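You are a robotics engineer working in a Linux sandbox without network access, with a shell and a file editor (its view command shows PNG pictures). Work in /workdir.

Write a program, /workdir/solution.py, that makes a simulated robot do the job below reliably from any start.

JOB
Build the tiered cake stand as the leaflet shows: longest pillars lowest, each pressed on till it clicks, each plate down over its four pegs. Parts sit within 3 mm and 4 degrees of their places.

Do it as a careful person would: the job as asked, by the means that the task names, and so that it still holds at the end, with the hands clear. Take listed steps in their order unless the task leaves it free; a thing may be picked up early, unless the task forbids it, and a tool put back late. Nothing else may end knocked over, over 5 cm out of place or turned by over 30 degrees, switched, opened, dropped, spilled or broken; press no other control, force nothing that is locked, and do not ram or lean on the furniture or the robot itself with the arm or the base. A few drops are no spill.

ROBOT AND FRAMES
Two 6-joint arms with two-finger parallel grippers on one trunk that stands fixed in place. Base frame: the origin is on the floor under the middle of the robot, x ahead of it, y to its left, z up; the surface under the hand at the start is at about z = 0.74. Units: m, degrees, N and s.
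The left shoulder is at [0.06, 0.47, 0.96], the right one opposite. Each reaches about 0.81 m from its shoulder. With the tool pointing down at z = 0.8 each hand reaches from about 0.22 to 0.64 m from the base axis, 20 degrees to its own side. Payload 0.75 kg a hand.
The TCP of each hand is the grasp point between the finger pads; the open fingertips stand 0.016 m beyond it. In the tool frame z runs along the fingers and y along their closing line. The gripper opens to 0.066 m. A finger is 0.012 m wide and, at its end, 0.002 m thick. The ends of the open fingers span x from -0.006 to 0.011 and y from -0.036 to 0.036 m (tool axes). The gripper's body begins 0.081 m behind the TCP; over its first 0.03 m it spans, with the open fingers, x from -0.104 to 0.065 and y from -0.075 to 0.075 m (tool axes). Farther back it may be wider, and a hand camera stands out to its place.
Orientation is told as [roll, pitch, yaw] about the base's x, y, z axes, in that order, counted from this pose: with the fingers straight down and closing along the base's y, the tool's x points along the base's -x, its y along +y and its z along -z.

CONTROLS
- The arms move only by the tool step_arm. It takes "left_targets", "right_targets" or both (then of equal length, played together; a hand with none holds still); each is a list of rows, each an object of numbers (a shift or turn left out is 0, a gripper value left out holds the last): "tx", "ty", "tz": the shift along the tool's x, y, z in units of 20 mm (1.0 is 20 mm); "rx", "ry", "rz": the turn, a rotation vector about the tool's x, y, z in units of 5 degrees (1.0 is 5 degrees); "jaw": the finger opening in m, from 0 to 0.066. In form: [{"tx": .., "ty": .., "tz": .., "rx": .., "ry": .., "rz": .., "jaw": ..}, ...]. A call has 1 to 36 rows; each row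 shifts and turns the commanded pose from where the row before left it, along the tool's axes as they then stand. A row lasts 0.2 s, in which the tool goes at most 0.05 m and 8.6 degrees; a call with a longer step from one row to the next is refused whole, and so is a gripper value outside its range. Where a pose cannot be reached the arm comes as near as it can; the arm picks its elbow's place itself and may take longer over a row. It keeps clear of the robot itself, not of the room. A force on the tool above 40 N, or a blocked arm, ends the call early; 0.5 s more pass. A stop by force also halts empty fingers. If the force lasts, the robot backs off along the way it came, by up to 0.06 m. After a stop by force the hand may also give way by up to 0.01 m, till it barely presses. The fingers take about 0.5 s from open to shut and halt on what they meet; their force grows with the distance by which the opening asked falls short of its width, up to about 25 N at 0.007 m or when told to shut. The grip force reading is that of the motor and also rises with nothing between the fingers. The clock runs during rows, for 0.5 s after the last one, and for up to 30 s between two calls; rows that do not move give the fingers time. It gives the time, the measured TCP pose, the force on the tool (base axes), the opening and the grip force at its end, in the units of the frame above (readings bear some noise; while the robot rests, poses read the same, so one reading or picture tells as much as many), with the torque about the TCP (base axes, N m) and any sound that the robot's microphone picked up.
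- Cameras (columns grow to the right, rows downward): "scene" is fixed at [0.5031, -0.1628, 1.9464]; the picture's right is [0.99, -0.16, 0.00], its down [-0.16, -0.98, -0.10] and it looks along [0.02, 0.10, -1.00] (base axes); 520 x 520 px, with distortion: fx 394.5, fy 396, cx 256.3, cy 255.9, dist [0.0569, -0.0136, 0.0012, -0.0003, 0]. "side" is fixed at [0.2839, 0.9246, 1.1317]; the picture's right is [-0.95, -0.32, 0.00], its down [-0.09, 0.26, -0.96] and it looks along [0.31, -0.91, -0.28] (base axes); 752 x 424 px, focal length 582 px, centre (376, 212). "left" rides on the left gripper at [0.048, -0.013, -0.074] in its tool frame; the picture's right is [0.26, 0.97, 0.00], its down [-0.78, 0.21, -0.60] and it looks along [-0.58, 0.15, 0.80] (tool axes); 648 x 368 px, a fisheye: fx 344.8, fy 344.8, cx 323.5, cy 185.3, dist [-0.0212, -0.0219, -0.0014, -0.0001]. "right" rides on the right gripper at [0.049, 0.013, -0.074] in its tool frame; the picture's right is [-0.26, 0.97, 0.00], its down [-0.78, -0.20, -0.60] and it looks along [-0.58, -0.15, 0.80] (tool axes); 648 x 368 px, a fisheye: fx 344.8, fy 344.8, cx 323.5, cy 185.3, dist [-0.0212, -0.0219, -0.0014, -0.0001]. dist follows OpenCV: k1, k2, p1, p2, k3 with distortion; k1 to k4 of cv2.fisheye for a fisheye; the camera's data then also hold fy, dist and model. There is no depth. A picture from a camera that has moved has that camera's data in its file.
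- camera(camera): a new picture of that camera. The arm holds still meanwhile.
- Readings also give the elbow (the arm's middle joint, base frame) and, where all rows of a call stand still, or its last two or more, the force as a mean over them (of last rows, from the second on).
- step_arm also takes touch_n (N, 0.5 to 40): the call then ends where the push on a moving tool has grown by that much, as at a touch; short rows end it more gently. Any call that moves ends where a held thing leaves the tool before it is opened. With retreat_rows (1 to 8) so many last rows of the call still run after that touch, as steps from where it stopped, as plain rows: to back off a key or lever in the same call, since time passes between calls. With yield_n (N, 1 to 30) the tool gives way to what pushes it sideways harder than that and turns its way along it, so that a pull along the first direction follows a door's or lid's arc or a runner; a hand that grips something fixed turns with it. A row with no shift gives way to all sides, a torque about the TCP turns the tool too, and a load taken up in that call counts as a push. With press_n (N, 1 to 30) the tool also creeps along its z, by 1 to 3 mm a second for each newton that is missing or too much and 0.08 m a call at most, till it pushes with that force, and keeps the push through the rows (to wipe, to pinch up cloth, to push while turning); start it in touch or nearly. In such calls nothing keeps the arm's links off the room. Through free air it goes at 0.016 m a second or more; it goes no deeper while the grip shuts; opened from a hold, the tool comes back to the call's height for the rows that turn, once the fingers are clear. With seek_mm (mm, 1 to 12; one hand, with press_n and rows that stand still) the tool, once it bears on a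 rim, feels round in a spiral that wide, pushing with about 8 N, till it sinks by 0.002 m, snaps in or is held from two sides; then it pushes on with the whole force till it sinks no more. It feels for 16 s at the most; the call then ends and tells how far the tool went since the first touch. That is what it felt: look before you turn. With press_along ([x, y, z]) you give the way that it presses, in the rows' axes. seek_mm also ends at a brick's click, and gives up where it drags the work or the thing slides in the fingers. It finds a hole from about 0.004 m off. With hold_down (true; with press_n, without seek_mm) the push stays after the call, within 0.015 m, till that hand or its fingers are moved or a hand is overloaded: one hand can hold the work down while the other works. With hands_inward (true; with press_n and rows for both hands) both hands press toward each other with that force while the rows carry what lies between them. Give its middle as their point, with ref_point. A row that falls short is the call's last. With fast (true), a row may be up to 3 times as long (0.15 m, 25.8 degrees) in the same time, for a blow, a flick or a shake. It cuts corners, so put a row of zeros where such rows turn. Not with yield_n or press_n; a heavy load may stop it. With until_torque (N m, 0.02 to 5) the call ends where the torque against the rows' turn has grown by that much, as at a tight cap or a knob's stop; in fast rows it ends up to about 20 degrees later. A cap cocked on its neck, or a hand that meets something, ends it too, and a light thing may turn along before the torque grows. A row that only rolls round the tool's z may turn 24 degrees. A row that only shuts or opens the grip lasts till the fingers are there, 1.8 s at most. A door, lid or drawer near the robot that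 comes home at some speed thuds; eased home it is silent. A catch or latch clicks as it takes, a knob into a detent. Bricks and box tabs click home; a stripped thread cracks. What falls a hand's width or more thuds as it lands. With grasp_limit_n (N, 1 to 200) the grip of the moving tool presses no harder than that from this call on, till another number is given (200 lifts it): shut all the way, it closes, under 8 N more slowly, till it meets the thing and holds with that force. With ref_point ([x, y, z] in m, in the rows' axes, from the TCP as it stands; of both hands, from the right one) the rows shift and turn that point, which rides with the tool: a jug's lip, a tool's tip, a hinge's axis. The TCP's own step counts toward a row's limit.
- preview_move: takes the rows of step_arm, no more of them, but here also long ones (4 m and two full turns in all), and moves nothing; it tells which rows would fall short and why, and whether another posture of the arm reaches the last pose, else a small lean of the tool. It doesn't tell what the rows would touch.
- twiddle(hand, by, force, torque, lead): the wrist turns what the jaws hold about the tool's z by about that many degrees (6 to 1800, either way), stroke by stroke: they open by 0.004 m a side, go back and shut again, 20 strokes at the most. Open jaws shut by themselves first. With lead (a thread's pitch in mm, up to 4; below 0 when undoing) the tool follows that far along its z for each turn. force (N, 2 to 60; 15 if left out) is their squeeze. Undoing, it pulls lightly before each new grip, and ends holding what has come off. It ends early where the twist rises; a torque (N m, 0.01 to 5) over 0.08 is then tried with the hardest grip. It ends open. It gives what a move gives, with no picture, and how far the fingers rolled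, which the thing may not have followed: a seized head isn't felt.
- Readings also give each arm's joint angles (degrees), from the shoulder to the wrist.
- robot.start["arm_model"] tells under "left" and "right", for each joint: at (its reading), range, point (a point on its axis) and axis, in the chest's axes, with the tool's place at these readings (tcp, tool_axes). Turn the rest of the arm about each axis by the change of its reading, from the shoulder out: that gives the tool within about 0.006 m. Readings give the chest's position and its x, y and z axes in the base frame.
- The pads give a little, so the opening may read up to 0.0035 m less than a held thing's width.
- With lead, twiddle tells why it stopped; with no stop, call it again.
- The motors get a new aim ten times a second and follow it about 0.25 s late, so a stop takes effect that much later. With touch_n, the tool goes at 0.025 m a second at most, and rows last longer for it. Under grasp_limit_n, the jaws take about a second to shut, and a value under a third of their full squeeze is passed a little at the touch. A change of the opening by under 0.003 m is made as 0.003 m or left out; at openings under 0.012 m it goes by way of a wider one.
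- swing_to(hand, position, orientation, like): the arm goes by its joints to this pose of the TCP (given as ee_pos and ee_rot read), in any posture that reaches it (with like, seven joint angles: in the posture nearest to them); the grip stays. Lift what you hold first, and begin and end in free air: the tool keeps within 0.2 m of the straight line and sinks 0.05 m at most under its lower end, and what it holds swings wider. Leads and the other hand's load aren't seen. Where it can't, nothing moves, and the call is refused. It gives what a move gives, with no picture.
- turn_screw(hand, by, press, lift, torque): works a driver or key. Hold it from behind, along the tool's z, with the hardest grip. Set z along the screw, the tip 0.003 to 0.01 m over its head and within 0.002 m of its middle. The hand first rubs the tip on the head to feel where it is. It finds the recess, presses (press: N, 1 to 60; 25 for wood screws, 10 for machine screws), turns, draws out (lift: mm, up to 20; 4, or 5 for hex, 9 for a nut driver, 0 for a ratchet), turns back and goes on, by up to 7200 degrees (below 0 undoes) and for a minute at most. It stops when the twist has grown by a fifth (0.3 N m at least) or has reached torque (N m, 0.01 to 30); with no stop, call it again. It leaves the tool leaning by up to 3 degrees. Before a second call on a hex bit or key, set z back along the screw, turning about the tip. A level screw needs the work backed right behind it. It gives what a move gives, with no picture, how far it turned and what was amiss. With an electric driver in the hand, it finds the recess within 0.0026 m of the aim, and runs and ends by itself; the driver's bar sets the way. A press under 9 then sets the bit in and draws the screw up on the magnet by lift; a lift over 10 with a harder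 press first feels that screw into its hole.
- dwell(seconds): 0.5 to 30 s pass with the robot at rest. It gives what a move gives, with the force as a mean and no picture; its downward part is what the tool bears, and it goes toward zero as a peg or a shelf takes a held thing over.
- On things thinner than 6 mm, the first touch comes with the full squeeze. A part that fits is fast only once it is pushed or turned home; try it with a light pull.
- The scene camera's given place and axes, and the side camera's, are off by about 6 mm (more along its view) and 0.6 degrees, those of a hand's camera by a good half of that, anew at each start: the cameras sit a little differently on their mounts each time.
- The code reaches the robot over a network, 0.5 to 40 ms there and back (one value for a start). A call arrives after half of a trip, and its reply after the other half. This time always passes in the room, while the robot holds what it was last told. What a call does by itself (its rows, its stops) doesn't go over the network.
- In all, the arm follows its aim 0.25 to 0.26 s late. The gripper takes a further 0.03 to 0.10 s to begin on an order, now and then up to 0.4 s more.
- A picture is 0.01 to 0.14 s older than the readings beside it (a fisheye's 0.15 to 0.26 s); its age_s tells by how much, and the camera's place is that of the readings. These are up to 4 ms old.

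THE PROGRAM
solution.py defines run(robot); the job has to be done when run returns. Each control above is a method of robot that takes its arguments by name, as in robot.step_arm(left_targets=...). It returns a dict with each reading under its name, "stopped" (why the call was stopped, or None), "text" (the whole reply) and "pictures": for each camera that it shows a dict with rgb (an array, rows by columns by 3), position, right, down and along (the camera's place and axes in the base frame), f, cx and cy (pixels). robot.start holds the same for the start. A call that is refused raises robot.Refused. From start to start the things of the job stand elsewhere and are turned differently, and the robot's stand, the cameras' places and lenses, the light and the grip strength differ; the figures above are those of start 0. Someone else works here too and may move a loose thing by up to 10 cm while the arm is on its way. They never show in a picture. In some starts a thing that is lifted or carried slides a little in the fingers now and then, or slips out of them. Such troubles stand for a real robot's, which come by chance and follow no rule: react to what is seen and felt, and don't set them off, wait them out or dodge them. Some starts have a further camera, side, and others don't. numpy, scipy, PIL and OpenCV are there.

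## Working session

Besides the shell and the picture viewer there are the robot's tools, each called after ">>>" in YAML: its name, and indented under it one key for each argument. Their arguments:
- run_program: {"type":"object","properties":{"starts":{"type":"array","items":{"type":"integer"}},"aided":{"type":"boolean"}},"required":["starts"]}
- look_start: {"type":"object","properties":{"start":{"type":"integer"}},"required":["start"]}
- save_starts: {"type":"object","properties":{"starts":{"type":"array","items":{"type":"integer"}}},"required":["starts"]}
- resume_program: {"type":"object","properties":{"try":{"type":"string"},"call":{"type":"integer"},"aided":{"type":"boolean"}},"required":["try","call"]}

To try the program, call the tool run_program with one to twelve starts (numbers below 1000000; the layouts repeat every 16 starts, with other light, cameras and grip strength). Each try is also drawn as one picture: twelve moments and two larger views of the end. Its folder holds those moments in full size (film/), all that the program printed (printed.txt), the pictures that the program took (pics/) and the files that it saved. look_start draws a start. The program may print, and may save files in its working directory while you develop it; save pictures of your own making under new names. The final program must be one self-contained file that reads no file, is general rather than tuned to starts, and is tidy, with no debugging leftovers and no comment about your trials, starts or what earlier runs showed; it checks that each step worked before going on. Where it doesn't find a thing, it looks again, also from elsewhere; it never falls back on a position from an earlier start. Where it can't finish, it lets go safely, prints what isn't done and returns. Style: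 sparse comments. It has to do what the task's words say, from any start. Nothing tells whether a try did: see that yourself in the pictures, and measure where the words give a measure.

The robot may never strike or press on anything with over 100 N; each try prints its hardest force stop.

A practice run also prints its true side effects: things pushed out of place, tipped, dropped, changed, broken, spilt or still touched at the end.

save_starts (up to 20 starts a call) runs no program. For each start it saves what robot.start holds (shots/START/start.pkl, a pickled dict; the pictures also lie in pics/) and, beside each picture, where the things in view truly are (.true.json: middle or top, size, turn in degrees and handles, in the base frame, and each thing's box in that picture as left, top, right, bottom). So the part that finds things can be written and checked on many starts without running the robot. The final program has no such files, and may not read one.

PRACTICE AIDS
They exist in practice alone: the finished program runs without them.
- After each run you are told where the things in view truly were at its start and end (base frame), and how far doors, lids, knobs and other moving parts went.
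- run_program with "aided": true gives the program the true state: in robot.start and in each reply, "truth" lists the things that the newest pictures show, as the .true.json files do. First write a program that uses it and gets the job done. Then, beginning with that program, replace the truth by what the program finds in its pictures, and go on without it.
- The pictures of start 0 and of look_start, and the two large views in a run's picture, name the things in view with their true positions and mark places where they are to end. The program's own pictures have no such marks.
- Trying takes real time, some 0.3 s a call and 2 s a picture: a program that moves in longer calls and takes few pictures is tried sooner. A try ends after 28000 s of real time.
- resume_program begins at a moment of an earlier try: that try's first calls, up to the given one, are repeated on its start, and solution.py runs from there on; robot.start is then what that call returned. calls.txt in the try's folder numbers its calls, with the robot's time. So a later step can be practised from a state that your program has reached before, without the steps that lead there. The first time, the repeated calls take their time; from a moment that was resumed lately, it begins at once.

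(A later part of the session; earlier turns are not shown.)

```bash
cd /workdir; cat m/a_geom.py m/b_parts.py m/c_view.py m/d_track.py
```

```text
"""Builds the tiered cake stand.

The hand cameras track the plates, which also calibrates the soft arms as they work. Each part is
looked at again just before it is taken, and each step is checked before the next one begins.
"""
import contextlib
import functools
import itertools
from collections import namedtuple

import cv2
import numpy as np
from scipy import ndimage
from scipy.spatial.transform import Rotation

rad = np.radians
norm = np.linalg.norm
UP = np.array([0.0, 0.0, 1.0])
DOWN_POSE = np.diag([-1.0, 1.0, -1.0])
TABLE = 0.740


class Trouble(Exception):
    """A step did not work."""


# ---------------------------------------------------------------- geometry

def rot(axis, angle):
    c, s = np.cos(angle), np.sin(angle)
    i, j = (axis + 1) % 3, (axis + 2) % 3
    R = np.eye(3)
    R[i, i], R[j, j], R[j, i], R[i, j] = c, c, s, -s
    return R


def spin(vector):
    return cv2.Rodrigues(np.array(vector, float))[0]


def turn_between(A, B):
    """The rotation vector that takes pose A to pose B, in A's axes."""
    return Rotation.from_matrix(A[:3, :3].T @ B[:3, :3]).as_rotvec()


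def pose(R=None, p=(0, 0, 0)):
    M = np.eye(4)
    M[:3, 3] = p
    if R is not None:
        M[:3, :3] = R
    return M


def inverse(M):
    return pose(M[:3, :3].T, -M[:3, :3].T @ M[:3, 3])


def moved(M, shift):
    return pose(M[:3, :3], M[:3, 3] + shift)


def apply(M, points):
    return np.asarray(points) @ M[:3, :3].T + M[:3, 3]


def unit(v):
    return v / (norm(v, axis=-1, keepdims=True) + 1e-12)


def ring(radius, count, z=0.0, phase=0.0):
    a = phase + np.arange(count) * 2 * np.pi / count
    return np.stack([radius * np.cos(a), radius * np.sin(a), np.full(count, z)], 1)


def along(axis, p):
    """A pose at p whose z is the given axis."""
    z = unit(np.asarray(axis, float))
    x = unit(np.cross([0, 1, 0] if abs(z[2]) > 0.7 else UP, z))
    return pose(np.stack([x, np.cross(z, x), z], 1), p)


def twists(axes, points):
    axes = np.asarray(axes, float)
    return np.hstack([np.cross(points, axes), axes]).T


def free_twists(axes, point):
    """Three shifts along and three turns about the given axes."""
    return np.hstack([np.vstack([axes.T, np.zeros((3, 3))]), twists(axes, point)])


def cylinder_gaps(points, cylinders):
    """Signed distances, points by cylinders (rows of foot, axis, length, radius)."""
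    foot, axis, length, radius = cylinders[:, :3], cylinders[:, 3:6], cylinders[:, 6], cylinders[:, 7]
    h = points @ axis.T - (foot * axis).sum(1)
    square = (points ** 2).sum(1)[:, None] - 2 * points @ foot.T + (foot ** 2).sum(1)
    out = np.sqrt(np.maximum(square - h * h, 0)) - radius
    past = np.maximum(-h, h - length)
    return np.hypot(np.maximum(out, 0), np.maximum(past, 0)) + np.minimum(np.maximum(out, past), 0)


def cylinder_hits(eye, rays, cylinders):
    """How far each ray goes before it meets a cylinder."""
    if not len(cylinders):
        return np.full(len(rays), np.inf)
    offset, axis = eye - cylinders[:, :3], cylinders[:, 3:6]
    h, dh = (offset * axis).sum(1), rays @ axis.T + 1e-9
    a, b = np.maximum(1 - dh * dh, 1e-9), rays @ offset.T - h * dh
    root = b * b - a * ((offset ** 2).sum(1) - h * h - cylinders[:, 7] ** 2)
    half = np.sqrt(np.maximum(root, 0))
    ends = -h / dh, (cylinders[:, 6] - h) / dh
    near = np.maximum((-b - half) / a, np.minimum(*ends))
    far = np.minimum((-b + half) / a, np.maximum(*ends))
    return np.where((root > 0) & (near < far) & (near > 0), near, np.inf).min(1)


# ---------------------------------------------------------------- the arms' build

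UPPER_ARM, ELBOW_BEND, FOREARM, HAND = 0.30583, rad(11.21), 0.3, 0.1998
JOINT_LOW = rad([-172, -101, 24, -172, -102, -172])
JOINT_HIGH = rad([172, 67, 175, 172, 123, 172])
SIDES = {"right": 1, "left": -1}


def shoulder(side):
    return np.array([0.06, -0.47 * SIDES[side], 0.96])


def chain(side, q):
    """The tool's pose, and each joint's axis and a point on it."""
    s, top = SIDES[side], shoulder(side)
    upper = rot(2, s * q[0]) @ rot(1, q[1])
    elbow = top + upper @ [np.sin(ELBOW_BEND), 0, np.cos(ELBOW_BEND)] * UPPER_ARM
    fore = upper @ rot(1, q[2])
    wrist = elbow + fore[:, 2] * FOREARM
    rolled = fore @ rot(2, s * q[3])
    hand = rolled @ rot(1, q[4]) @ rot(2, s * q[5])
    axes = np.array([s * UP, upper[:, 1], upper[:, 1], s * fore[:, 2], rolled[:, 1], s * hand[:, 2]])
    return pose(hand, wrist + hand[:, 2] * HAND), axes, np.array([top, top, elbow, wrist, wrist, wrist])


def forward(side, q):
    return chain(side, q)[0]


def postures(side, M):
    """The joint angles that give a tool pose, one set for each flip of the wrist."""
    s = SIDES[side]
    w = M[:3, 3] - M[:3, 2] * HAND - shoulder(side)
    c = (w @ w - UPPER_ARM ** 2 - FOREARM ** 2) / (2 * UPPER_ARM * FOREARM)
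    if abs(c) > 1:
        return []
    bend, yaw = np.arccos(c), np.arctan2(w[1], w[0])
    lean = np.arctan2(np.hypot(w[0], w[1]), w[2]) - np.arctan2(FOREARM * np.sin(bend), UPPER_ARM + FOREARM * c)
    W = (rot(2, yaw) @ rot(1, lean + bend)).T @ M[:3, :3]
    return [np.array([s * yaw, lean - ELBOW_BEND, bend + ELBOW_BEND, s * np.arctan2(k * W[1, 2], k * W[0, 2]),
                      k * np.arccos(np.clip(W[2, 2], -1, 1)), s * np.arctan2(k * W[2, 1], -k * W[2, 0])])
            for k in (1, -1)]


def weight_torques(side, q, load=0.0):
    M, axes, points = chain(side, q)
    top, elbow, wrist = points[1:4]
    masses = [(0.8, 0.3 * top + 0.7 * elbow), (0.73, 0.4 * elbow + 0.6 * wrist),
              (0.72, apply(M, [-0.01, 0, -0.13])), (load, M[:3, 3])]
    torques = np.zeros(6)
    for last, (mass, centre) in zip((2, 3, 6, 6), masses):
        lever = centre - points[:last]
        torques[:last] += 9.81 * mass * (lever[:, 0] * axes[:last, 1] - lever[:, 1] * axes[:last, 0])
    return torques


def tool_axes(heading, tilt, roll):
    """Fingers tilted from straight down toward a heading; with roll 0 the camera is underneath."""
    return rot(2, heading) @ rot(1, -tilt) @ DOWN_POSE @ rot(2, roll)


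def heading_of(M):
    return np.arctan2(M[1, 2], M[0, 2])


FINGER_X = 0.0034


def finger_hulls(jaw):
    """Corners of each finger's wedge and knuckle, in the tool's axes."""
    wedge = [(0.005, 0, 0.002, 0.016), (0.0185, 0.001, 0.023, -0.043)]
    knuckle = wedge[1:] + [(0.026, 0.004, 0.024, -0.049), (0.028, 0.004, 0.024, -0.057), (0.021, 0.003, 0.028, -0.075)]
    return [np.array([(FINGER_X + sx * x, sy * (jaw / 2 + y), z) for x, *ys, z in part for sx in (1, -1) for y in ys])
            for part in (wedge, knuckle) for sy in (1, -1)]


# ---------------------------------------------------------------- the parts

PEG_RADIUS, PEG_HEIGHT, KNOB_RADIUS, KNOB_HEIGHT, COLLAR, SHAFT = 0.0045, 0.010, 0.009, 0.017, 0.012, 0.0088
PILLAR_NAMES = "long", "medium", "short"
PILLAR_BODY = 0.074, 0.060, 0.046
Shape = namedtuple("Shape", "name radius white thickness holes pegs knob")
SHAPES = (Shape("base", 0.120, 0.1158, 0.018, 0, 0.072, 0),
          Shape("large plate", 0.098, 0.0938, 0.005, 0.072, 0.054, KNOB_HEIGHT),
          Shape("medium plate", 0.078, 0.0738, 0.005, 0.054, 0.036, KNOB_HEIGHT),
          Shape("small plate", 0.058, 0.0538, 0.005, 0.036, 0, 0.039))


def upright(M, pieces):
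    """Cylinder rows for pieces (x, y, bottom, top, radius) of a part at pose M."""
    pieces = np.array(pieces, float)
    return np.column_stack([apply(M, pieces[:, :3]), np.tile(M[:3, 2], (len(pieces), 1)),
                            pieces[:, 3] - pieces[:, 2], pieces[:, 4]])


class Pillar:
    """Its pose lies in the middle of its foot, with z toward its peg."""

    def __init__(self, tier, M):
        self.tier, self.M, self.mass, self.moves = tier, M, 0.02, 0
        self.rivals = []

    @property
    def body(self):
        return PILLAR_BODY[self.tier]

    @property
    def middle(self):
        return apply(self.M, UP * self.body / 2)

    @property
    def standing(self):
        return abs(self.M[2, 2]) > 0.7

    def cylinders(self, M=None):
        top = self.body
        return upright(self.M if M is None else M,
                       [(0, 0, 0, top - 0.001, SHAFT), (0, 0, 0, 0.003, COLLAR),
                        (0, 0, top - 0.0035, top - 0.0006, COLLAR - 0.0002), (0, 0, top - 0.001, top + 0.0062, 0.0037)])


class Plate:
    """Its pose lies in the middle of its top face; holes lie on its axes, pegs between them."""

    def __init__(self, level):
        self.level, self.shape, self.M = level, SHAPES[level], None
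        self.mass = 15 * self.shape.radius ** 2
        self.holes = ring(self.shape.holes, 4 if self.shape.holes else 0)
        self.pegs = ring(self.shape.pegs, 4 if self.shape.pegs else 0, phase=np.pi / 4)
        self.filled = set()
        self.placed, self.seat = level == 0, None
        self.turn_known = self.unsettled = False

    def pillars(self):
        return [Pillar(self.level, self.M @ pose(p=self.pegs[i])) for i in sorted(self.filled)]

    def cylinders(self, M=None):
        shape = self.shape
        pieces = [(0, 0, -shape.thickness, 0, shape.radius)]
        pieces += [(x, y, 0, PEG_HEIGHT, PEG_RADIUS) for x, y, _ in self.pegs]
        pieces += [(0, 0, 0, shape.knob, KNOB_RADIUS)] if shape.knob else []
        return upright(self.M if M is None else M, pieces)


def floor_at(plates, points):
    """The height of whatever a pillar at each of these points would lie on."""
    heights = [np.where(norm(points[..., :2] - plate.M[:2, 3], axis=-1) < plate.shape.radius, plate.M[2, 3], 0)
               for plate in plates]
    return np.maximum(np.max(heights, 0), TABLE + 0.005)


def solids(things):
    return np.vstack([np.zeros((0, 8))] + [thing.cylinders() for thing in things])


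# ---------------------------------------------------------------- pictures

Marks = namedtuple("Marks", "points normals targets sigmas swell")


def no_marks():
    return Marks(np.zeros((0, 3)), np.zeros((0, 2)), np.zeros(0), np.zeros(0), np.zeros(0))


def joined(marks):
    return Marks(*map(np.concatenate, zip(no_marks(), *marks)))


def camera_pose(picture):
    u, _, vt = np.linalg.svd(np.array([picture["right"], picture["down"], picture["along"]], float).T)
    return pose(u @ vt, picture["position"])


def sample(image, pixels):
    return ndimage.map_coordinates(image, [pixels[..., 1], pixels[..., 0]], order=1, mode="nearest")


def peak(scores):
    """The place and height of each row's maximum, and whether it lies inside the row."""
    rows, best = np.arange(len(scores)), scores.argmax(1)
    at = np.clip(best, 1, scores.shape[1] - 2)
    before, top, after = scores[rows, at - 1], scores[rows, at], scores[rows, at + 1]
    shift = 0.5 * (before - after) / np.minimum(before - 2 * top + after, -1e-9)
    return at + np.clip(shift, -1, 1), top, at == best


def goldness(red, green, blue):
    """About 0.2 on wood and over 0.4 on gold, the narrow white glints on gold included."""
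    gold = 1.6 * np.log(green + 6) - np.log(blue + 6) - 0.6 * np.log(red + 6)
    glint = cv2.morphologyEx(green, cv2.MORPH_TOPHAT, cv2.getStructuringElement(cv2.MORPH_ELLIPSE, (19, 19)))
    near = cv2.dilate(cv2.blur(gold, (3, 3)), cv2.getStructuringElement(cv2.MORPH_ELLIPSE, (17, 17))) > 0.4
    return gold + 0.55 * near * np.clip(glint / 30 - 0.3, 0, 1) * np.clip((green - 150) / 60, 0, 1)


class View:
    """A picture, its lens and the camera's pose M."""

    def __init__(self, picture):
        self.rgb = np.asarray(picture["rgb"])
        self.focal = np.array([picture["f"], picture.get("fy", picture["f"])], float)
        self.centre = np.array([picture["cx"], picture["cy"]], float)
        self.k = np.array(picture.get("dist", np.zeros(5)), float)
        self.fisheye = picture.get("model") == "fisheye"
        self.M = camera_pose(picture)
        self.red, self.green, self.blue = cv2.split(cv2.GaussianBlur(self.rgb.astype(np.float32), (0, 0), 0.7))
        self.gold = goldness(self.red, self.green, self.blue)
        self.free = np.zeros(self.blue.shape, np.uint8)
        self.free[3:-3, 3:-3] = 1

    @property
    def eye(self):
        return self.M[:3, 3]

    def _bent(self, angle):
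        t, k = np.minimum(angle, 1.35) ** 2, self.k
        return 1 + t * (k[0] + t * (k[1] + t * (k[2] + t * k[3])))

    def lens(self, X):
        if self.fisheye:
            r = np.hypot(X[..., 0], X[..., 1]) + 1e-12
            angle = np.arctan2(r, X[..., 2])
            return X[..., :2] * (angle * self._bent(angle) / r)[..., None] * self.focal + self.centre
        x, y, k = X[..., 0] / X[..., 2], X[..., 1] / X[..., 2], self.k
        r = np.minimum(x * x + y * y, 2.0)
        g = 1 + r * (k[0] + r * (k[1] + r * k[4]))
        return np.stack([x * g + 2 * k[2] * x * y + k[3] * (r + 2 * x * x),
                         y * g + 2 * k[3] * x * y + k[2] * (r + 2 * y * y)], -1) * self.focal + self.centre

    def project(self, points):
        return self.lens((np.asarray(points) - self.eye) @ self.M[:3, :3])

    def rays(self, pixels):
        """World directions of a hand camera's pixels."""
        m = (pixels - self.centre) / self.focal
        angle = bent = norm(m, axis=-1, keepdims=True) + 1e-12
        for _ in range(4):
            angle = bent / self._bent(angle)
        return np.concatenate([m * np.sin(angle) / bent, np.cos(angle)], -1) @ self.M[:3, :3].T

    def shows(self, pixels):
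        h, w = self.free.shape
        x, y = np.clip(pixels[..., 0], 0, w - 1), np.clip(pixels[..., 1], 0, h - 1)
        return self.free[y.astype(int), x.astype(int)] > 0

    def sees(self, points, cylinders, margin=0.002):
        to = points - self.eye
        return self.shows(self.project(points)) & (cylinder_hits(self.eye, unit(to), cylinders)
                                                   > norm(to, axis=1) - margin)

    def outline(self, points):
        return cv2.convexHull(np.clip(self.project(points), -3000, 3000).round().astype(np.int32))

    def silhouette(self, cylinders):
        mask = np.zeros_like(self.free)
        for row in cylinders:
            count = 20 if row[7] < 0.02 else 60
            corners = apply(along(row[3:6], row[:3]), np.vstack([ring(row[7], count), ring(row[7], count, row[6])]))
            ahead = unit(corners - self.eye) @ self.M[:3, 2]
            if ahead.max() > 0.4:
                cv2.fillConvexPoly(mask, self.outline(corners[ahead > -0.5]), 1)
        return mask

    def hide(self, cylinders):
        self.free[cv2.dilate(self.silhouette(cylinders), np.ones((11, 11))) > 0] = 0

    def hide_fingers(self, tool, jaw, margin):
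        h, w = self.free.shape
        hidden = np.zeros_like(self.free)
        for corners in finger_hulls(jaw):
            edges = [np.linspace(a, b, 6) for a, b in itertools.combinations(apply(tool, corners), 2)]
            cv2.fillConvexPoly(hidden, self.outline(np.vstack(edges)), 1)
        y, x = np.ogrid[:h, :w]
        self.free[:] = 0
        self.free[3:-3, 3:-3] = 1
        self.free[cv2.distanceTransform(1 - hidden, cv2.DIST_L2, 3) <= margin] = 0
< truncated lines 392-415 >
...median(colours[colours[:, 2] >= np.median(colours[:, 2])], 0) + 1


def find_discs(view, shape, height, around, span, count=3):
    """Likely middles of a white disc of this shape within span of a point."""
    step = 0.002
    radius = shape.white / step
    n = int((span + 1.2 * shape.white) / step)
    offsets = np.arange(-n, n + 1) * step
    grid = np.stack(np.broadcast_arrays(around[0] + offsets, around[1] + offsets[:, None], height), -1)
    pixels = view.project(grid)
    shown = cv2.erode(view.shows(pixels).astype(np.float32), np.ones((5, 5)))
    blue = cv2.GaussianBlur(sample(view.blue, pixels), (0, 0), 1.0)
    gy, gx = np.gradient(np.log(blue + 25))
    weight = shown / np.maximum(np.hypot(gx, gy), 0.05)
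    bright = shown * np.clip(blue / (np.percentile(blue[shown > 0], 97) + 1) if shown.any() else 0, 0, 1)
    m = int(1.15 * radius)
    y, x = np.mgrid[-m:m + 1, -m:m + 1].astype(np.float32)
    r = np.hypot(x, y) + 1e-6

    def total(image, kernel):
        return cv2.filter2D(image.astype(np.float32), -1, kernel.astype(np.float32), borderType=cv2.BORDER_CONSTANT)

    def mean(image, band):
        return total(image, band) / np.maximum(total(shown, band), 0.4 * band.sum())

    score = 0
    for scale in (0.95, 1.0, 1.05):
        band = np.exp(-0.5 * ((r - scale * radius) / 1.5) ** 2)
        edge = -(total(gx * weight, band * x / r) + total(gy * weight, band * y / r))
        score = np.maximum(score, edge / np.maximum(total(shown, band), 0.4 * band.sum()))
    score = score * mean(bright, (r > 0.75 * radius) & (r < 0.92 * radius))
    score[np.hypot(offsets, offsets[:, None]) > span] = 0
    found = []
    for _ in range(count):
        at = np.unravel_index(score.argmax(), score.shape)
        found.append((score[at], grid[at]))
        score[norm(grid - grid[at], axis=-1) < 0.025] = 0
    return [(value, point) for value, point in found if value > 0.2]


def rim_marks(view, plate, blockers, reach):
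    """Where the plate's white face ends or, if the gilding glares, its top. Also how many such points should show."""
    shape, white = plate.shape, view.white_of(plate)
    ways = ring(1, 96)
    ways = ways[view.sees(apply(plate.M, ways * shape.white), blockers)]
    if not len(ways):
        return no_marks(), 0
    inner, outer = (view.project(apply(plate.M, ways * radius)) for radius in (shape.white, shape.radius))
    normals = unit(view.project(apply(plate.M, shape.white * ways @ rot(2, 1e-3))) - inner)[:, ::-1] * [1, -1]
    band = ((outer - inner) * normals).sum(1)
    normals, sigmas = normals * np.sign(band)[:, None], 0.8 + 0.6 * np.maximum(4 - np.abs(band), 0)
    marks, rows, taken = [], np.arange(len(ways)), np.zeros(len(ways), bool)
    for radius, pixels in ((shape.white, inner), (shape.radius, outer)):
        red, blue = (view.profiles(image, pixels, normals, reach + 3) / white[c] for image, c in ((view.red, 0), (view.blue, 2)))
        drop, dimming = blue[:, 1:-3] - blue[:, 3:-1], red[:, 1:-3] - red[:, 3:-1]
        if pixels is inner:
            edge, merit = drop, (drop - 0.9 * dimming) * np.clip(blue[:, :-4] / 0.75, 0, 1) ** 2
            fitting = (dimming < 0.5 * drop) & (merit > 0.12)
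        else:
            edge, merit = dimming, dimming * (red[:, :-4] > 0.88) * (blue[:, :-4] > 0.5)
            fitting = (dimming > 0.55 * drop) & (merit > 0.07)
        rough = merit.argmax(1)
        at, _, inside = peak(edge - 0.5 * np.maximum(np.abs(np.arange(edge.shape[1]) - rough[:, None]) - 1, 0))
        good = inside & (np.abs(at - rough) < 1.4) & fitting[rows, rough] & ~taken
        at -= reach + 1
        good &= view.shows(pixels + at[:, None] * normals)
        taken |= good
        marks.append(Marks(ways[good] * radius, normals[good], ((pixels * normals).sum(1) + at)[good], sigmas[good],
                           np.ones(good.sum())))
    return joined(marks), len(ways)


def spots_of(plate):
    """Middles and radii of the holes and bare pegs."""
    return ([(hole + UP * (0.0007 if plate.placed else -0.0004), 0.005) for hole in plate.holes]
            + [(peg + UP * 0.0039, 0.005) for i, peg in enumerate(plate.pegs) if i not in plate.filled])


def spot_marks(view, plate, blockers, reach):
    """Where the holes and pegs show as dark spots, and how many should."""
    marks, expected = [], 0
    for local, radius in spots_of(plate):
        around = apply(plate.M, local + ring(1.3 * radius, 8))
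        point = apply(plate.M, local)
        size = radius * view.focal[0] / norm(point - view.eye)
        if size < 2.5 or not view.sees(around, blockers, 0.004).all():
            continue
        expected += 1
        pixel, half = view.project(point), int(1.5 * size) + reach + 1
        corner = np.maximum(pixel.round().astype(int) - half, 0)
        window = view.blue[corner[1]:corner[1] + 2 * half + 1, corner[0]:corner[0] + 2 * half + 1]
        white = np.percentile(window, 70)
        labels, count = ndimage.label(window < min(0.78 * white, 0.5 * (white + window.min())))
        rim = set(np.concatenate([labels[0], labels[-1], labels[:, 0], labels[:, -1]]))
        spots = []
        for label in set(range(1, count + 1)) - rim:
            moments = cv2.moments(cv2.convexHull(np.argwhere(labels == label)[:, ::-1].astype(np.int32)))
            if 0.12 < moments["m00"] / (np.pi * size ** 2) < 2.0:
                spots.append(corner + np.array([moments["m10"], moments["m01"]]) / moments["m00"])
        spot = min(spots, key=lambda s: norm(s - pixel), default=None)
        if spot is not None and norm(spot - pixel) < reach + 0.3 * size:
            marks.append(Marks(np.array([local, local]), np.eye(2), spot, np.full(2, 0.3 + 0.04 * size), np.zeros(2)))
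    return joined(marks), expected


def best_turn(view, plate, blockers):
    """The turn about its axis that lays the plate's holes and pegs on dark spots."""
    local = np.array([spot for spot, _ in spots_of(plate)])
    turns = rad(np.arange(-45, 45, 1.5))
    points = np.vstack([apply(plate.M, local @ rot(2, turn).T) for turn in turns])
    dark = 1 - sample(cv2.GaussianBlur(view.blue, (0, 0), 1.5), view.project(points)) / view.white_of(plate)[2]
    dark = np.where(view.sees(points, blockers, 0.004), np.clip(dark, 0, 0.6), 0.1)
    return turns[dark.reshape(len(turns), -1).sum(1).argmax()]


# ---------------------------------------------------------------- calibration and tracking

def soft_weights(errors, sigmas):
    return 1 / (sigmas ** 2 + 0.5 * errors ** 2)


class Tracker:
    """An iterated Kalman filter over each arm's errors and the plates' poses.

    An arm's state is its joint offsets, its sag per N m, its camera's mounting error and the small
    error left over in its latest picture.
    """
    OFFSET, SAG, MOUNT, SLACK, ARM = slice(0, 6), slice(6, 12), slice(12, 18), slice(18, 24), 24
    SLACK_SIGMA = np.r_[[0.0005] * 3, [rad(0.12)] * 3]

    def __init__(self, mounts):
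        self.mounts = mounts
        self.plates = [Plate(level) for level in range(4)]
        arm = np.r_[rad([2, 1.5, 1.5, 3, 3, 3]), rad([1e-3, 0.08, 0.15, 0.3, 0.3, 1e-3]),
                    0.0025, 0.0025, 0.004, rad([0.5] * 3), self.SLACK_SIGMA]
        self.P = np.diag(np.r_[arm, arm, np.ones(24), 0.5] ** 2)
        self.x = np.zeros(len(self.P))

    def _arm(self, side):
        first = self.ARM * (side == "left")
        return np.arange(first, first + self.ARM)

    def _plate(self, plate):
        return 2 * self.ARM + 6 * plate.level + np.arange(6)

    def _reset(self, where, values, sigmas):
        self.x[where], self.P[where], self.P[:, where] = values, 0, 0
        self.P[where, where] = np.square(sigmas)

    def _place(self, plate):
        x = self.x[self._plate(plate)]
        plate.M = pose(spin([x[3], x[4], 0]) @ rot(2, x[5]), x[:3])
        while plate.seat is not None:
            self.plates[plate.level - 1].M = plate.M @ inverse(plate.seat)
            plate = self.plates[plate.level - 1]

    def expect(self, plate, M, across, height, tilt, turn, on=None):
        """Sets a plate's pose and how sure it is, if need be against another plate that it stands on."""
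        where = self._plate(plate)
        self._reset(where, np.r_[M[:3, 3], -M[1, 2], M[0, 2], np.arctan2(M[1, 0], M[0, 0])],
                    [across, across, height, tilt, tilt, turn])
        if on:
            tie = np.eye(len(self.x))
            tie[where, self._plate(on)] = 1
            self.P = tie @ self.P @ tie.T
        self._place(plate)

    def track_held(self, view, plate, M):
        """Fits a plate that hangs in the hand at about M. That tells nothing about the arm."""
        x, P = self.x.copy(), self.P
        self.P = 1e-4 * P
        self.expect(plate, M, 0.0025, 0.002, rad(2), rad(3))
        shown = self.track(view, plate, solids([]))
        self.x, self.P, M = x, P, plate.M
        self.expect(plate, M, 0.01, 0.01, rad(3), rad(5))
        return shown

    def loosen(self, plate, across, turn):
        where = self._plate(plate)[[0, 1, 5]]
        self.P[where, where] += np.square([across, across, turn])

    def joint_error(self, side, q, load=0.0):
        x = self.x[self._arm(side)]
        return x[self.OFFSET] + x[self.SAG] * weight_torques(side, q, load)

    def slack(self, side, M, sign=1):
        slack = sign * self.x[self._arm(side)][self.SLACK]
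        return pose(spin(slack[3:]) @ M[:3, :3], M[:3, 3] + slack[:3])

    def mount(self, side):
        error = self.x[self._arm(side)][self.MOUNT]
        return self.mounts[side] @ pose(spin(error[3:]), error[:3])

    def _aim(self, view):
        """Sets the view's pose from the state and gives its twists for that arm's state."""
        tool, axes, points = chain(view.side, view.q + self.joint_error(view.side, view.q, view.load))
        view.tool = self.slack(view.side, tool)
        view.M = view.tool @ self.mount(view.side)
        joints = twists(axes, points)
        return np.hstack([joints, joints * weight_torques(view.side, view.q, view.load),
                          free_twists(view.M[:3, :3].T, view.eye), free_twists(np.eye(3), tool[:3, 3])])

    def _relative(self, view, plate):
        """The plate's twist against the camera for each state."""
        self._place(plate)
        T = np.zeros((6, len(self.x)))
        T[:, self._arm(view.side)] = -self._aim(view)
        T[:, self._plate(plate)] = free_twists(np.eye(3), plate.M[:3, 3])
        return T

    def doubt(self, view, plate, point=np.zeros(3)):
        """How uncertain the place of a point of the plate is, sideways and against the camera."""
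        T = self._relative(view, plate)
        shift = np.hstack([np.eye(3), np.cross(apply(plate.M, point), np.eye(3))])[:2] @ T
        return np.sqrt(np.trace(shift @ self.P @ shift.T))

    def begin(self, view):
        arm = self._arm(view.side)
        self._reset(arm[self.SLACK], 0, self.SLACK_SIGMA)
        self._aim(view)
        doubt = np.sqrt(self.P[arm[self.MOUNT], arm[self.MOUNT]][:3].sum())
        view.hide_fingers(view.tool, view.jaw, 5 + 4000 * doubt)

    def _settle(self, view, plate, marks, prior, stiffness):
        for _ in range(2):
            T = self._relative(view, plate)
            errors, slopes = view.misses(marks, plate.M)
            J = slopes @ T
            J[:, -1] = marks.swell
            errors = errors + marks.swell * self.x[-1]
            w = soft_weights(errors, marks.sigmas)
            A = stiffness + J.T @ (J * w[:, None])
            self.x = self.x - np.linalg.solve(A, stiffness @ (self.x - prior) + J.T @ (w * errors))
        self._relative(view, plate)
        return A, np.abs(view.misses(marks, plate.M)[0] + marks.swell * self.x[-1])

    def _fit(self, view, plate, others, guess):
        prior, stiffness = self.x.copy(), np.linalg.inv(self.P)
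        if guess is not None:
            middle = Marks(np.zeros((2, 3)), np.eye(2), view.project(guess), np.ones(2), np.zeros(2))
            errors, slopes = view.misses(middle, plate.M)
            J = slopes @ self._relative(view, plate)
            self.x = self.x - self.P @ J.T @ np.linalg.solve(J @ self.P @ J.T + np.eye(2), errors)
            self._settle(view, plate, middle, prior, stiffness)
        pixels = int(1.5 * self.doubt(view, plate) * view.focal[0] / norm(view.eye - plate.M[:3, 3]))
        reaches = (10, 6, 5, 4) if guess is not None else (min(max(pixels, 6), 18), 6, 5, 4)
        for reach in reaches:
            blockers = np.vstack([others, solids(plate.pillars())])
            rim, rim_count = rim_marks(view, plate, blockers, reach)
            if len(rim.targets) < 18:
                return False
            if reach == 5 and spots_of(plate) and not plate.turn_known:
                turn = self._plate(plate)[5]
                self.x[turn] = prior[turn] = self.x[turn] + best_turn(view, plate, blockers)
                self._place(plate)
            spots, spot_count = spot_marks(view, plate, blockers, reach + 2) if reach <= 5 else (no_marks(), 0)
            posts = post_marks(view, plate, others, reach) if reach <= 5 else no_marks()
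            A, errors = self._settle(view, plate, joined([rim, posts, spots]), prior, stiffness)
        on_rim = (errors[:len(rim.targets)] < 0.5 + rim.sigmas).sum()
        on_spot = (errors[len(errors) - len(spots.targets):].reshape(-1, 2).max(1) < 3.5 * spots.sigmas[::2]).sum()
        surprise = (self.x - prior) @ stiffness @ (self.x - prior)
        view.note = (plate.level, on_rim, rim_count, on_spot, spot_count, round(surprise, 1))  # DEV
        view.marks = getattr(view, "marks", {}); view.marks[plate.level] = (rim, spots)  # DEV
        found = on_rim / rim_count + (on_spot + 0.5) / (spot_count + 1)
        if found < 1.15 or surprise > 40 or (on_spot < 2 and spots_of(plate) and not plate.turn_known):
            return False
        self.P = np.linalg.inv(A)
        plate.turn_known = True
        return True

    def track(self, view, plate, others):
        """Refines the state from one plate. None: it is hardly in view. False: it is not there."""
        self._reset([-1], 0, [0.5])
        doubt, to = self.doubt(view, plate), view.eye - plate.M[:3, 3]
        shown = view.sees(apply(plate.M, ring(plate.shape.white, 32)), np.vstack([others, solids(plate.pillars())]))
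        if shown.mean() < 0.22 or norm(to) > 0.5 or to[2] < 0.45 * norm(to):
            return None
        guesses = [None] if doubt < 0.004 else []
        guesses += [point for _, point in find_discs(view, plate.shape, plate.M[2, 3], plate.M[:3, 3],
                                                     min(3 * doubt + 0.01, 0.16), 2)]
        prior = self.x.copy()
        for guess in guesses:
            if self._fit(view, plate, others, guess):
                break
            self.x = prior.copy()
            self._relative(view, plate)
        else:
            return False
        for other in self.plates:
            self._place(other)
        return True
```

```bash
cd /workdir; cat m/e_pillars.py m/f_arm.py
```

```text
# ---------------------------------------------------------------- finding pillars

def outline_points(view, cylinders):
    """Points of a pillar's outline, with their pixels and outward normals."""
    M = along(cylinders[0, 3:6], cylinders[0, :3])
    eye = apply(inverse(M), view.eye)
    points, tangents = [], []
    for row in cylinders[1:]:
        bottom = (row[:3] - M[:3, 3]) @ M[:3, 2]
        count = int(np.clip(row[7] * view.focal[0] / norm(row[:3] - view.eye), 8, 40))
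        for z in (bottom, bottom + row[6]):
            points.append(ring(row[7], count, z))
            tangents.append(ring(1, count, phase=np.pi / 2))
    heights = np.arange(0.014, cylinders[0, 6] - 0.008, 0.005)
    for sign in (1, -1):
        angle = np.arctan2(eye[1], eye[0]) + sign * np.arccos(min(1, SHAFT / np.hypot(eye[0], eye[1])))
        points.append(ring(SHAFT, 1, phase=angle) + heights[:, None] * UP)
        tangents.append(np.tile(UP, (len(heights), 1)))
    points, tangents = apply(M, np.vstack(points)), np.vstack(tangents) @ M[:3, :3].T
    pixels = view.project(points)
    normals = unit(view.project(points + 1e-4 * tangents) - pixels)[:, ::-1] * [1, -1]
    ahead, behind = (np.isfinite(cylinder_hits(view.eye, view.rays(pixels + step * normals), cylinders))
                     for step in (0.3, -0.3))
    edge = ahead != behind
    return points[edge], pixels[edge], (normals * np.where(ahead, -1, 1)[:, None])[edge]


def edge_marks(view, pillar, others, reach):
    """Where the pillar's gold ends, and how many such points should show."""
    own = pillar.cylinders()
    points, pixels, normals = outline_points(view, own)
    beside = view.rays(pixels + 3 * normals)
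    good = np.isinf(cylinder_hits(view.eye, beside, np.vstack([own, others])))
    good &= cylinder_hits(view.eye, view.rays(pixels), others) > norm(points - view.eye, axis=1)
    good &= view.shows(pixels) & view.shows(pixels + 3 * normals)
    points, pixels, normals = points[good], pixels[good], normals[good]
    if not len(points):
        return no_marks(), 0
    gold = np.clip(view.profiles(view.gold, pixels, normals, reach + 4), 0, 0.55)
    colour = np.stack([view.profiles(image, pixels, normals, reach + 4) for image in (view.red, view.green, view.blue)])
    drop = (gold[:, :-6] + gold[:, 1:-5] - gold[:, 5:-1] - gold[:, 6:]) / 2
    steps = np.arange(-reach - 1, reach + 2)
    contrast = norm(colour[..., 2:-4] - colour[..., 4:-2], axis=0)
    merit = np.maximum(drop, 0) * np.sqrt(contrast) * np.exp(-0.5 * (steps / reach) ** 2)
    rows, rough = np.arange(len(points)), merit.argmax(1)
    at, height, inside = peak(contrast * (np.abs(steps - steps[rough][:, None]) <= 2))
    good = inside & (np.abs(at - rough) < 1.6) & (drop[rows, rough] > 0.13) & (height > 8)
    targets = (pixels * normals).sum(1) + at - reach - 1
    return Marks(apply(inverse(pillar.M), points[good]), normals[good], targets[good], np.full(good.sum(), 0.7),
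                 np.ones(good.sum())), len(points)


def post_marks(view, plate, others, reach):
    """The outlines of the pillars that stand on a plate, as marks of the plate."""
    marks, pillars = [], plate.pillars()
    for pillar in pillars:
        own, _ = edge_marks(view, pillar, np.vstack([others, solids(p for p in pillars if p is not pillar)]), reach)
        marks.append(own._replace(points=apply(inverse(plate.M) @ pillar.M, own.points), sigmas=2 * own.sigmas,
                                  swell=0 * own.swell))
    return joined(marks)


def fit_pillar(pillar, views, others, sigmas, reaches):
    """Moves the pillar onto its outlines; sigmas tell how freely it shifts and turns in its own axes.

    Gives the share of the outline that was found.
    """
    first, middle = pillar.M, pillar.middle
    T = free_twists(first[:3, :3].T, middle)
    x, stiffness = np.zeros(6), np.diag(1 / np.square(sigmas))
    for reach in reaches:
        found = [edge_marks(view, pillar, others, reach) for view in views]
        for _ in range(2):
            A, b, near = stiffness.copy(), stiffness @ x, 0
            for view, (marks, _) in zip(views, found):
                errors, slopes = view.misses(marks, pillar.M)
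                J, w = slopes @ T, 0.3 * soft_weights(errors, marks.sigmas * reach / 3)
                A, b, near = A + J.T @ (J * w[:, None]), b + J.T @ (w * errors), near + (np.abs(errors) < 1.5).sum()
            x = x - np.linalg.solve(A, b)
            R = first[:3, :3] @ spin(x[3:])
            pillar.M = pose(R, middle + first[:3, :3] @ x[:3] - R[:, 2] * pillar.body / 2)
    return near / (sum(count for _, count in found) + 10)


def fit_loose(pillar, views, others, reaches=(8, 5, 3), height=0.003):
    if pillar.standing:
        pillar.M = pose(p=pillar.M[:3, 3])
        return fit_pillar(pillar, views, others, [0.005, 0.005, height, 0.003, 0.003, 1e-4], reaches)
    pillar.M = along(pillar.M[:3, 2], pillar.M[:3, 3])
    return fit_pillar(pillar, views, others, [0.005, height, 0.007, 23 * height, 0.15, 1e-4], reaches)


def edge_field(view, spread):
    """Strength and way of the sharp colour edges, as the cosine and sine of twice their normal's angle."""
    slopes = np.array([np.gradient(image) for image in (view.red, view.green, view.blue)])
    yy, xx, xy = (slopes[:, 0] ** 2).sum(0), (slopes[:, 1] ** 2).sum(0), slopes.prod(1).sum(0)
    scale = cv2.dilate(xx + yy, np.ones((3, 3))) + 16
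    return [np.pad((cv2.GaussianBlur(image, (0, 0), spread) - 0.7 * cv2.GaussianBlur(image, (0, 0), 6))[1:-1, 1:-1], 1)
            for image in ((xx - yy) / scale, 2 * xy / scale)]


def arc_points(view, M, arcs, step=0.0):
    """Points on arcs (radius, height, half angle, count) round M's z, centred on the side facing the camera."""
    facing = np.arctan2(*apply(inverse(M), view.eye)[1::-1]) + step
    return apply(M, np.vstack([ring(radius, 1, z, facing + angle) for radius, z, half, count in arcs
                               for angle in rad(np.linspace(-half, half, count))]))


def arc_scores(view, field, M, arcs, shifts):
    """How well arcs lie along edges under each shift."""
    points = arc_points(view, M, arcs)
    tx, ty = unit(view.project(arc_points(view, M, arcs, 0.01)) - view.project(points)).T
    pixels = view.project(points + shifts[:, None])
    return ((ty ** 2 - tx ** 2) * sample(field[0], pixels) - 2 * tx * ty * sample(field[1], pixels)).mean(1)


def lattice(spans, steps):
    return np.array(list(itertools.product(*(np.arange(-span, span + 1e-9, step) for span, step in zip(spans, steps)))))


def fit_top(view, first, spans, leans):
    """The best score and pose for the top of a held pillar, within spans (mm) of the pose first."""
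    y = view.tool[:3, 1]
    ray = unit(np.cross(np.cross(y, view.eye - first[:3, 3]), y))
    rings = [(COLLAR, 0, 174, 30), (0.0025, 0.008, 158, 8), (PEG_RADIUS, 0.0055, 165, 12), (PEG_RADIUS, 0, 60, 9)]

    def search(field, M, spans, steps, leans, count):
        shifts = lattice(spans, steps) @ [np.cross(y, ray), y, ray] / 1000
        poses = [M @ pose(rot(1, lean)) for lean in rad(leans)]
        scores = np.array([arc_scores(view, field, M, rings, shifts) for M in poses])
        for _ in range(count):
            lean, shift = np.unravel_index(scores.argmax(), scores.shape)
            yield scores.max(), moved(poses[lean], shifts[shift])
            scores[:, norm(shifts - shifts[shift], axis=1) < 0.003] = -1

    rough, fine = edge_field(view, 2.0), edge_field(view, 0.8)
    return max((fit for _, M in search(rough, first, spans, (0.65, 0.6, 2.5), leans, 4)
                for fit in search(fine, M, (1.2, 0.75, 2.5), (0.2, 0.15, 0.5), (0, -4, 4), 1)), key=lambda fit: fit[0])


def fit_held(pillar, view):
    """Fits a pillar that may have slid and turned between the pads: first its top, then its foot. Gives a score."""
    y, body = view.tool[:3, 1], pillar.body
    axis, top = unit(pillar.M[:3, 2] - y * (pillar.M[:3, 2] @ y)), apply(pillar.M, UP * body)
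    first = pose(np.stack([np.cross(y, axis), y, axis], 1), top - y * ((top - view.tool[:3, 3]) @ y))
    score, head = fit_top(view, first, (5.2, 1.8, 5), (0, -8, 8))
    if score < 0.3:
        score, head = fit_top(view, first, (26, 1.8, 15), np.arange(-32, 33, 8))

    field = edge_field(view, 0.8)
    turns = rad(lattice((6, 20), (0.3, 0.25))) + [0, turn_between(first, head)[1]]
    turned = Rotation.from_rotvec(np.pad(turns, ((0, 0), (0, 1))) @ first[:3, :3].T)
    foot = pose(first[:3, :3], head[:3, 3] - body * axis)
    shifts = body * (axis - turned.apply(axis))
    inner, outer = (np.clip(sample(view.gold, view.project(arc_points(view, foot, [(radius, 0, 60, 15)]) + shifts[:, None])), 0, 0.5)
                    for radius in (COLLAR - 0.001, COLLAR + 0.001))
    scores = arc_scores(view, field, foot, [(COLLAR, 0, 75, 21), (COLLAR, 0.003, 60, 9)], shifts) + (inner - 1.5 * outer).mean(1)
    likely = np.exp(-(turns[:, 0] / rad(3)) ** 2) + np.exp(-((turns[:, 1] - turn_between(first, head)[1]) / rad(12)) ** 2)
    best = np.argmax(scores + 0.15 * likely)
    pillar.M = pose(turned[best].as_matrix() @ foot[:3, :3], foot[:3, 3] + shifts[best])
    pillar.notes = [np.degrees(turns[best]).round(1), scores[best].round(2)]  # DEV
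    return score


def explain(view, evidence, mask):
    return np.where(cv2.dilate(mask, np.ones((5, 5))) > 0, np.minimum(evidence, 0), evidence)


def gold_evidence(view, plates, pillars=()):
    """Above zero for gold that these things don't explain, below zero where no pillar can be."""
    evidence = np.clip((view.gold - 0.33) / 0.1, -1.5, 1)
    known = view.silhouette(solids(pillars))
    for plate in plates:
        rows = plate.cylinders()
        face = view.silhouette(upright(plate.M, [(0, 0, 0, 0, plate.shape.white - 0.003)]))
        known |= view.silhouette(rows[:1]) & ~face | view.silhouette(np.vstack([rows[1:], solids(plate.pillars())]))
    return explain(view, evidence, known) * view.free


def support(pillar, views, evidences):
    """The evidence within the pillar's outlines: its sum, and its mean."""
    masks = [view.silhouette(pillar.cylinders()) & view.free for view in views]
    total = sum(float(evidence[mask > 0].sum()) for mask, evidence in zip(masks, evidences))
    return total, total / (sum(int(mask.sum()) for mask in masks) + 200)


def find_pillars(views, plates, known, low, high):
    """The pillars that lie or stand within a box, the clearest first."""
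    step, turns = 0.003, rad(np.arange(0, 180, 10))
    grid = np.stack(np.meshgrid(np.arange(low[0], high[0], step), np.arange(low[1], high[1], step)), -1)
    floor = floor_at(plates, grid)
    layers = [np.dstack([grid, floor + z]) for z in (0.012, 0.025, 0.038)]
    pixels = [view.project(np.array(layers)) for view in views]
    shown = [view.shows(at) for view, at in zip(views, pixels)]
    y, x = np.mgrid[-9:10, -9:10] * step
    bars = [(np.abs(x * np.cos(a) + y * np.sin(a)) < 0.024) & (np.abs(y * np.cos(a) - x * np.sin(a)) < 0.007)
            for a in turns]
    evidences = [gold_evidence(view, plates, known) for view in views]
    found, tried = [], np.zeros((2,) + grid.shape[:2], bool)
    for _ in range(30):
        hull = sum(sample(cv2.blur(e, (3, 3)), at) * seen for e, at, seen in zip(evidences, pixels, shown))
        hull = (hull / (sum(shown) + 1.0)).astype(np.float32)
        lying = np.array([cv2.filter2D(hull[0], -1, bar / bar.sum()) for bar in bars])
        scores = np.array([cv2.blur(hull.mean(0), (3, 3)), lying.max(0)]) * ~tried
        if scores.max() < 0.15:
            break
        others, trials = solids([*known, *found, *(p for plate in plates for p in plate.pillars())]), []
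        best = np.unravel_index(scores.argmax(), scores.shape)[1:]
        distance = norm(grid - grid[best], axis=-1)
        for kind, score in enumerate(scores * (distance < 0.016)):
            at = np.unravel_index(score.argmax(), score.shape)
            if score[at] < 0.5 * scores.max():
                continue
            tried[kind] |= norm(grid - grid[at], axis=-1) < 0.012
            axis = ring(1, 1, phase=turns[lying[:, at[0], at[1]].argmax()])[0]
            for tier, body in enumerate(PILLAR_BODY):
                starts = [pose(p=[*grid[at], floor[at]])] if kind == 0 else [
                    along(way * axis, layers[0][at] + axis * (slide - way * body / 2))
                    for way in (1, -1) for slide in np.arange(-0.024, 0.025, 0.006)]
                pillars = sorted((Pillar(tier, M) for M in starts), key=lambda p: -support(p, views, evidences)[0])
                trials += {round(p.M[:3, 2] @ axis): p for p in pillars[::-1]}.values()
        shares = [fit_loose(pillar, views, others) for pillar in trials]
        sums = [support(pillar, views, evidences) for pillar in trials]
        merits = np.array([total * (0.5 + share) for (total, _), share in zip(sums, shares)])
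        best = merits.argmax()
        trials[best].note = (round(scores.max(), 2), round(shares[best], 2), round(sums[best][1], 2), sorted([int(t * (0.5 + s)) for (t, _), s in zip(sums, shares)])[::-1][:3])  # DEV
        if shares[best] > 0.3 and sums[best][1] > 0.3:
            found.append(trials[best])
            found[-1].rivals = list(zip(merits / merits[best], trials))
            evidences = [explain(view, e, view.silhouette(found[-1].cylinders())) for view, e in zip(views, evidences)]
        else: REJ.append(trials[best])  # DEV
    return found
REJ = []  # DEV


# ---------------------------------------------------------------- moving the arms

STIFFNESS = np.array([43, 265, 227, 10, 37, 10.0])
SAFE_LOW, SAFE_HIGH = rad([-100, -70, 29, -150, 13, -170]), rad([100, 65.5, 150, 150, 120, 170])
PARKED = rad([-20, 0, 70, 0, 100, 0])
NIMBLE = np.array([0.12, 0, 0, 1, 1, 1])
WIDE = 0.066


class Link:
    """The robot, its latest readings and the sounds heard."""

    def __init__(self, robot):
        self.robot, self.readings, self.heard = robot, robot.start, ""

    def call(self, control, **arguments):
        self.readings = getattr(self.robot, control)(**arguments)
        self.heard += str(self.readings.get("heard") or "")
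        LOG.call(control, arguments, self.readings)  # DEV
        return self.readings["stopped"]

    def picture(self, camera):
        reply = self.robot.camera(camera=camera)
        LOG.call("camera", dict(camera=camera), reply)  # DEV
        return View(reply["pictures"][camera])

    def tool(self, side):
        turn = Rotation.from_euler("xyz", self.readings[side + "_ee_rot"], degrees=True)
        return pose(turn.as_matrix() @ DOWN_POSE, self.readings[side + "_ee_pos"])


def row_between(A, B):
    step = np.r_[(inverse(A) @ B)[:3, 3] / 0.02, np.degrees(turn_between(A, B)) / 5]
    return dict(zip(("tx", "ty", "tz", "rx", "ry", "rz"), map(float, step)))


class Arm:
    """Steers by joint angles, allowing for the joints' errors, friction and give."""

    def __init__(self, link, tracker, side):
        self.link, self.tracker, self.side = link, tracker, side
        self.command = self.q
        self.lags = rad([[-0.2, -0.25, -0.4, -0.1, -0.05, -0.1], [0.05, 1.25, 0.25, 0.3, 0.3, 0.1]])
        self.pushing, self.in_step = np.zeros(6), False
        self.jaw = WIDE
        self.part, self.hold = None, None
        self.lens = View(link.robot.start["pictures"][side])

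    def posture(self, M):
        """The joint readings that go with a pose read from the motors."""
        rough = rad(self.link.readings[self.side + "_joint angles"])[[0, 1, 3, 4, 5, 6]]
        return min(postures(self.side, M), key=lambda q: np.abs(q - rough).sum(), default=rough)

    @property
    def q(self):
        return self.posture(self.link.tool(self.side))

    @property
    def opening(self):
        return self.link.readings[self.side + "_opening"]

    @property
    def gap(self):
        """How far apart the fingers stand; the pads give when they grip."""
        return self.opening + (0.005 if self.part else 0)

    @property
    def empty(self):
        return self.opening < 0.006

    @property
    def bears(self):
        """Whether the hand rests on something, by more than friction can explain."""
        return self.link.readings[self.side + "_contact_force"][2] > 12

    @property
    def load(self):
        return self.part.mass if self.part else 0.0

    def tool_at(self, q):
        return self.tracker.slack(self.side, forward(self.side, q + self.tracker.joint_error(self.side, q, self.load)))

    @property
    def tool(self):
        return self.tool_at(self.q)

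    def solve(self, M, leeway=0.0):
        """The joint readings at which the tool truly has this pose, or None."""
        for q in postures(self.side, self.tracker.slack(self.side, M, -1))[:1]:
            q = q - self.tracker.joint_error(self.side, q, self.load)
            if np.all(q > SAFE_LOW - leeway) and np.all(q < SAFE_HIGH + leeway):
                return q
        return None

    def give(self, q, force):
        """How far beyond q the joints must be sent for the tool to push with this force."""
        M, axes, points = chain(self.side, q)
        return np.cross(axes, M[:3, 3] - points) @ (force + 9.81 * self.load * UP) / STIFFNESS

    def send(self, aims, speed=0.04, **options):
        rows = []
        for aim in aims:
            aim = np.clip(aim, JOINT_LOW + rad(0.5), JOINT_HIGH - rad(0.5))
            for count in itertools.count(1):
                poses = [forward(self.side, q) for q in np.linspace(self.command, aim, count + 1)]
                steps = [row_between(A, B) for A, B in zip(poses, poses[1:])]
                sizes = np.array([list(step.values()) for step in steps])
                if norm(sizes[:, :3], axis=1).max() * 0.02 < speed and norm(sizes[:, 3:], axis=1).max() < 1.65:
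                    break
            rows += [dict(step, jaw=float(self.jaw)) for step in steps]
            self.command = aim
        for first in range(0, len(rows), 36):
            stopped = self.link.call("step_arm", **{self.side + "_targets": rows[first:first + 36]}, **options)
            if stopped:
                self.command, self.pushing, self.in_step = self.q - self.lags.mean(0), np.zeros(6), False
                raise Trouble("the %s arm was stopped: %s" % (self.side, stopped))

    def get_in_step(self):
        """Rows are relative, so after a stop the commanded pose has to be set outright."""
        if not self.in_step:
            M = forward(self.side, self.command)
            angles = Rotation.from_matrix(M[:3, :3] @ DOWN_POSE).as_euler("xyz", degrees=True)
            self.in_step = not self.link.call("swing_to", hand=self.side, position=M[:3, 3].tolist(), orientation=angles.tolist(),
                                              like=np.insert(np.degrees(self.command), 2, 0).tolist())

    def follow(self, path, force=np.zeros(3), rest=2, speed=0.04, learn=True):
        """Takes the joints along a path. A joint trails its aim by a lag that depends on the way it goes."""
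        at = self.q
        lag, way, aims = at - self.command + self.pushing, np.zeros(6), []
        for goal in path:
            turning = np.abs(goal - at) > rad([0.02, 0.02, 0.03, 0.08, 0.06, 0.15])
            way = np.where(turning, np.sign(goal - at), way)
            lag = np.where(turning, np.where(way > 0, *self.lags), lag)
            at = np.where(turning, goal, at)
            self.pushing = self.give(at, force)
            aims.append(at - lag + self.pushing)
        self.send(aims + aims[-1:] * rest, speed)
        if learn and not self.bears:
            miss = np.clip(self.q - at, -rad(0.8), rad(0.8)) * np.abs(way)
            self.lags += miss * np.where([way > 0, way < 0], 0.55, 0.25)

    def line_to(self, M, step=0.008):
        start = self.tool
        shift, turn = M[:3, 3] - start[:3, 3], turn_between(start, M)
        count = int(np.ceil(max(norm(shift) / step, norm(turn) / rad(4), 1)))
        path = [self.solve(pose(start[:3, :3] @ spin(turn * t), start[:3, 3] + shift * t), rad(4))
                for t in np.arange(1, count + 1) / count]
        if any(q is None for q in path) or np.abs(np.diff([self.q] + path, axis=0)).max() > rad(25):
            raise Trouble("the %s arm cannot go there" % self.side)
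        return path

    def glide(self, M, step=0.008, **options):
        self.follow(self.line_to(M, step), **options)

    def miss(self, M):
        return norm((self.tool - M)[:3, 3] * [1, 1, 0.6])

    def trim(self, M, tolerance):
        for _ in range(4):
            if self.bears or self.miss(M) < tolerance:
                break
            self.glide(M, rest=1)

    def align(self, M, marks):
        """Brings points of the tool straight over their places at pose M, with the joints that stick least."""
        for _ in range(5):
            miss = (apply(M, marks) - apply(self.tool, marks))[:, :2]
            if norm(miss, axis=1).max() < 0.0006:
                break
            tool, axes, points = chain(self.side, self.q)
            J = np.vstack([np.cross(axes, mark - points).T[:2] for mark in apply(tool, marks)]) * NIMBLE
            step = NIMBLE * (J.T @ np.linalg.solve(J @ J.T + 2e-4 * np.eye(len(J)), miss.ravel()))
            self.send([self.command + np.clip(step, -rad(1), rad(1))] * 3)

    def sink(self, height):
        """Goes on down to a height, leaving the joints to trail as they do."""
        path = self.line_to(moved(self.tool, UP * min(height - self.tool[2, 3], -0.001)), 0.003)
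        self.send(np.array(path + path[-1:]) + self.command - self.q)

    def press(self, forces):
        """Pushes straight down with each force in turn, yielding the depth reached after each."""
        start, q, command, steer = self.tool[:3, 3], self.q, self.command, np.zeros(6)
        M, axes, points = chain(self.side, q)
        slopes = twists(axes, points - M[:3, 3])
        for force in forces:
            steer += 0.7 * np.linalg.solve(slopes, np.r_[(start - self.tool[:3, 3])[:2], np.zeros(4)])
            self.send([command - force * slopes[2] / STIFFNESS + steer] * 3)
            yield start[2] - self.tool[2, 3]

    def relax(self):
        """Lets go of all push without moving."""
        self.pushing = np.zeros(6)
        self.send([self.q - self.lags.mean(0)] * 2, speed=0.015)

    def set_jaw(self, jaw):
        self.jaw = jaw
        self.send([self.command])

    def grip(self, part):
        """Notes how a part lies in the hand; a pillar's own axes are turned to face the fingers."""
        self.part, self.hold = part, inverse(part.M) @ self.tool
        if isinstance(part, Pillar):
            self.hold = pose(rot(2, -heading_of(self.hold))) @ self.hold

    @property
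    def carried(self):
        return self.tool @ inverse(self.hold)

    def picture(self):
        view = self.link.picture(self.side)
        view.side, view.jaw, view.load = self.side, self.gap, self.load
        view.q = self.posture(view.M @ inverse(self.tracker.mounts[self.side]))
        return view

    def field(self):
        """What the camera can see past the fingers and their load, as a view in the tool's axes."""
        self.lens.M = self.tracker.mount(self.side)
        self.lens.hide_fingers(np.eye(4), self.gap if self.part else WIDE, 14)
        self.lens.free[:12] = 0
        if self.part:
            self.lens.hide(self.part.cylinders(inverse(self.hold)))
        return self.lens
```

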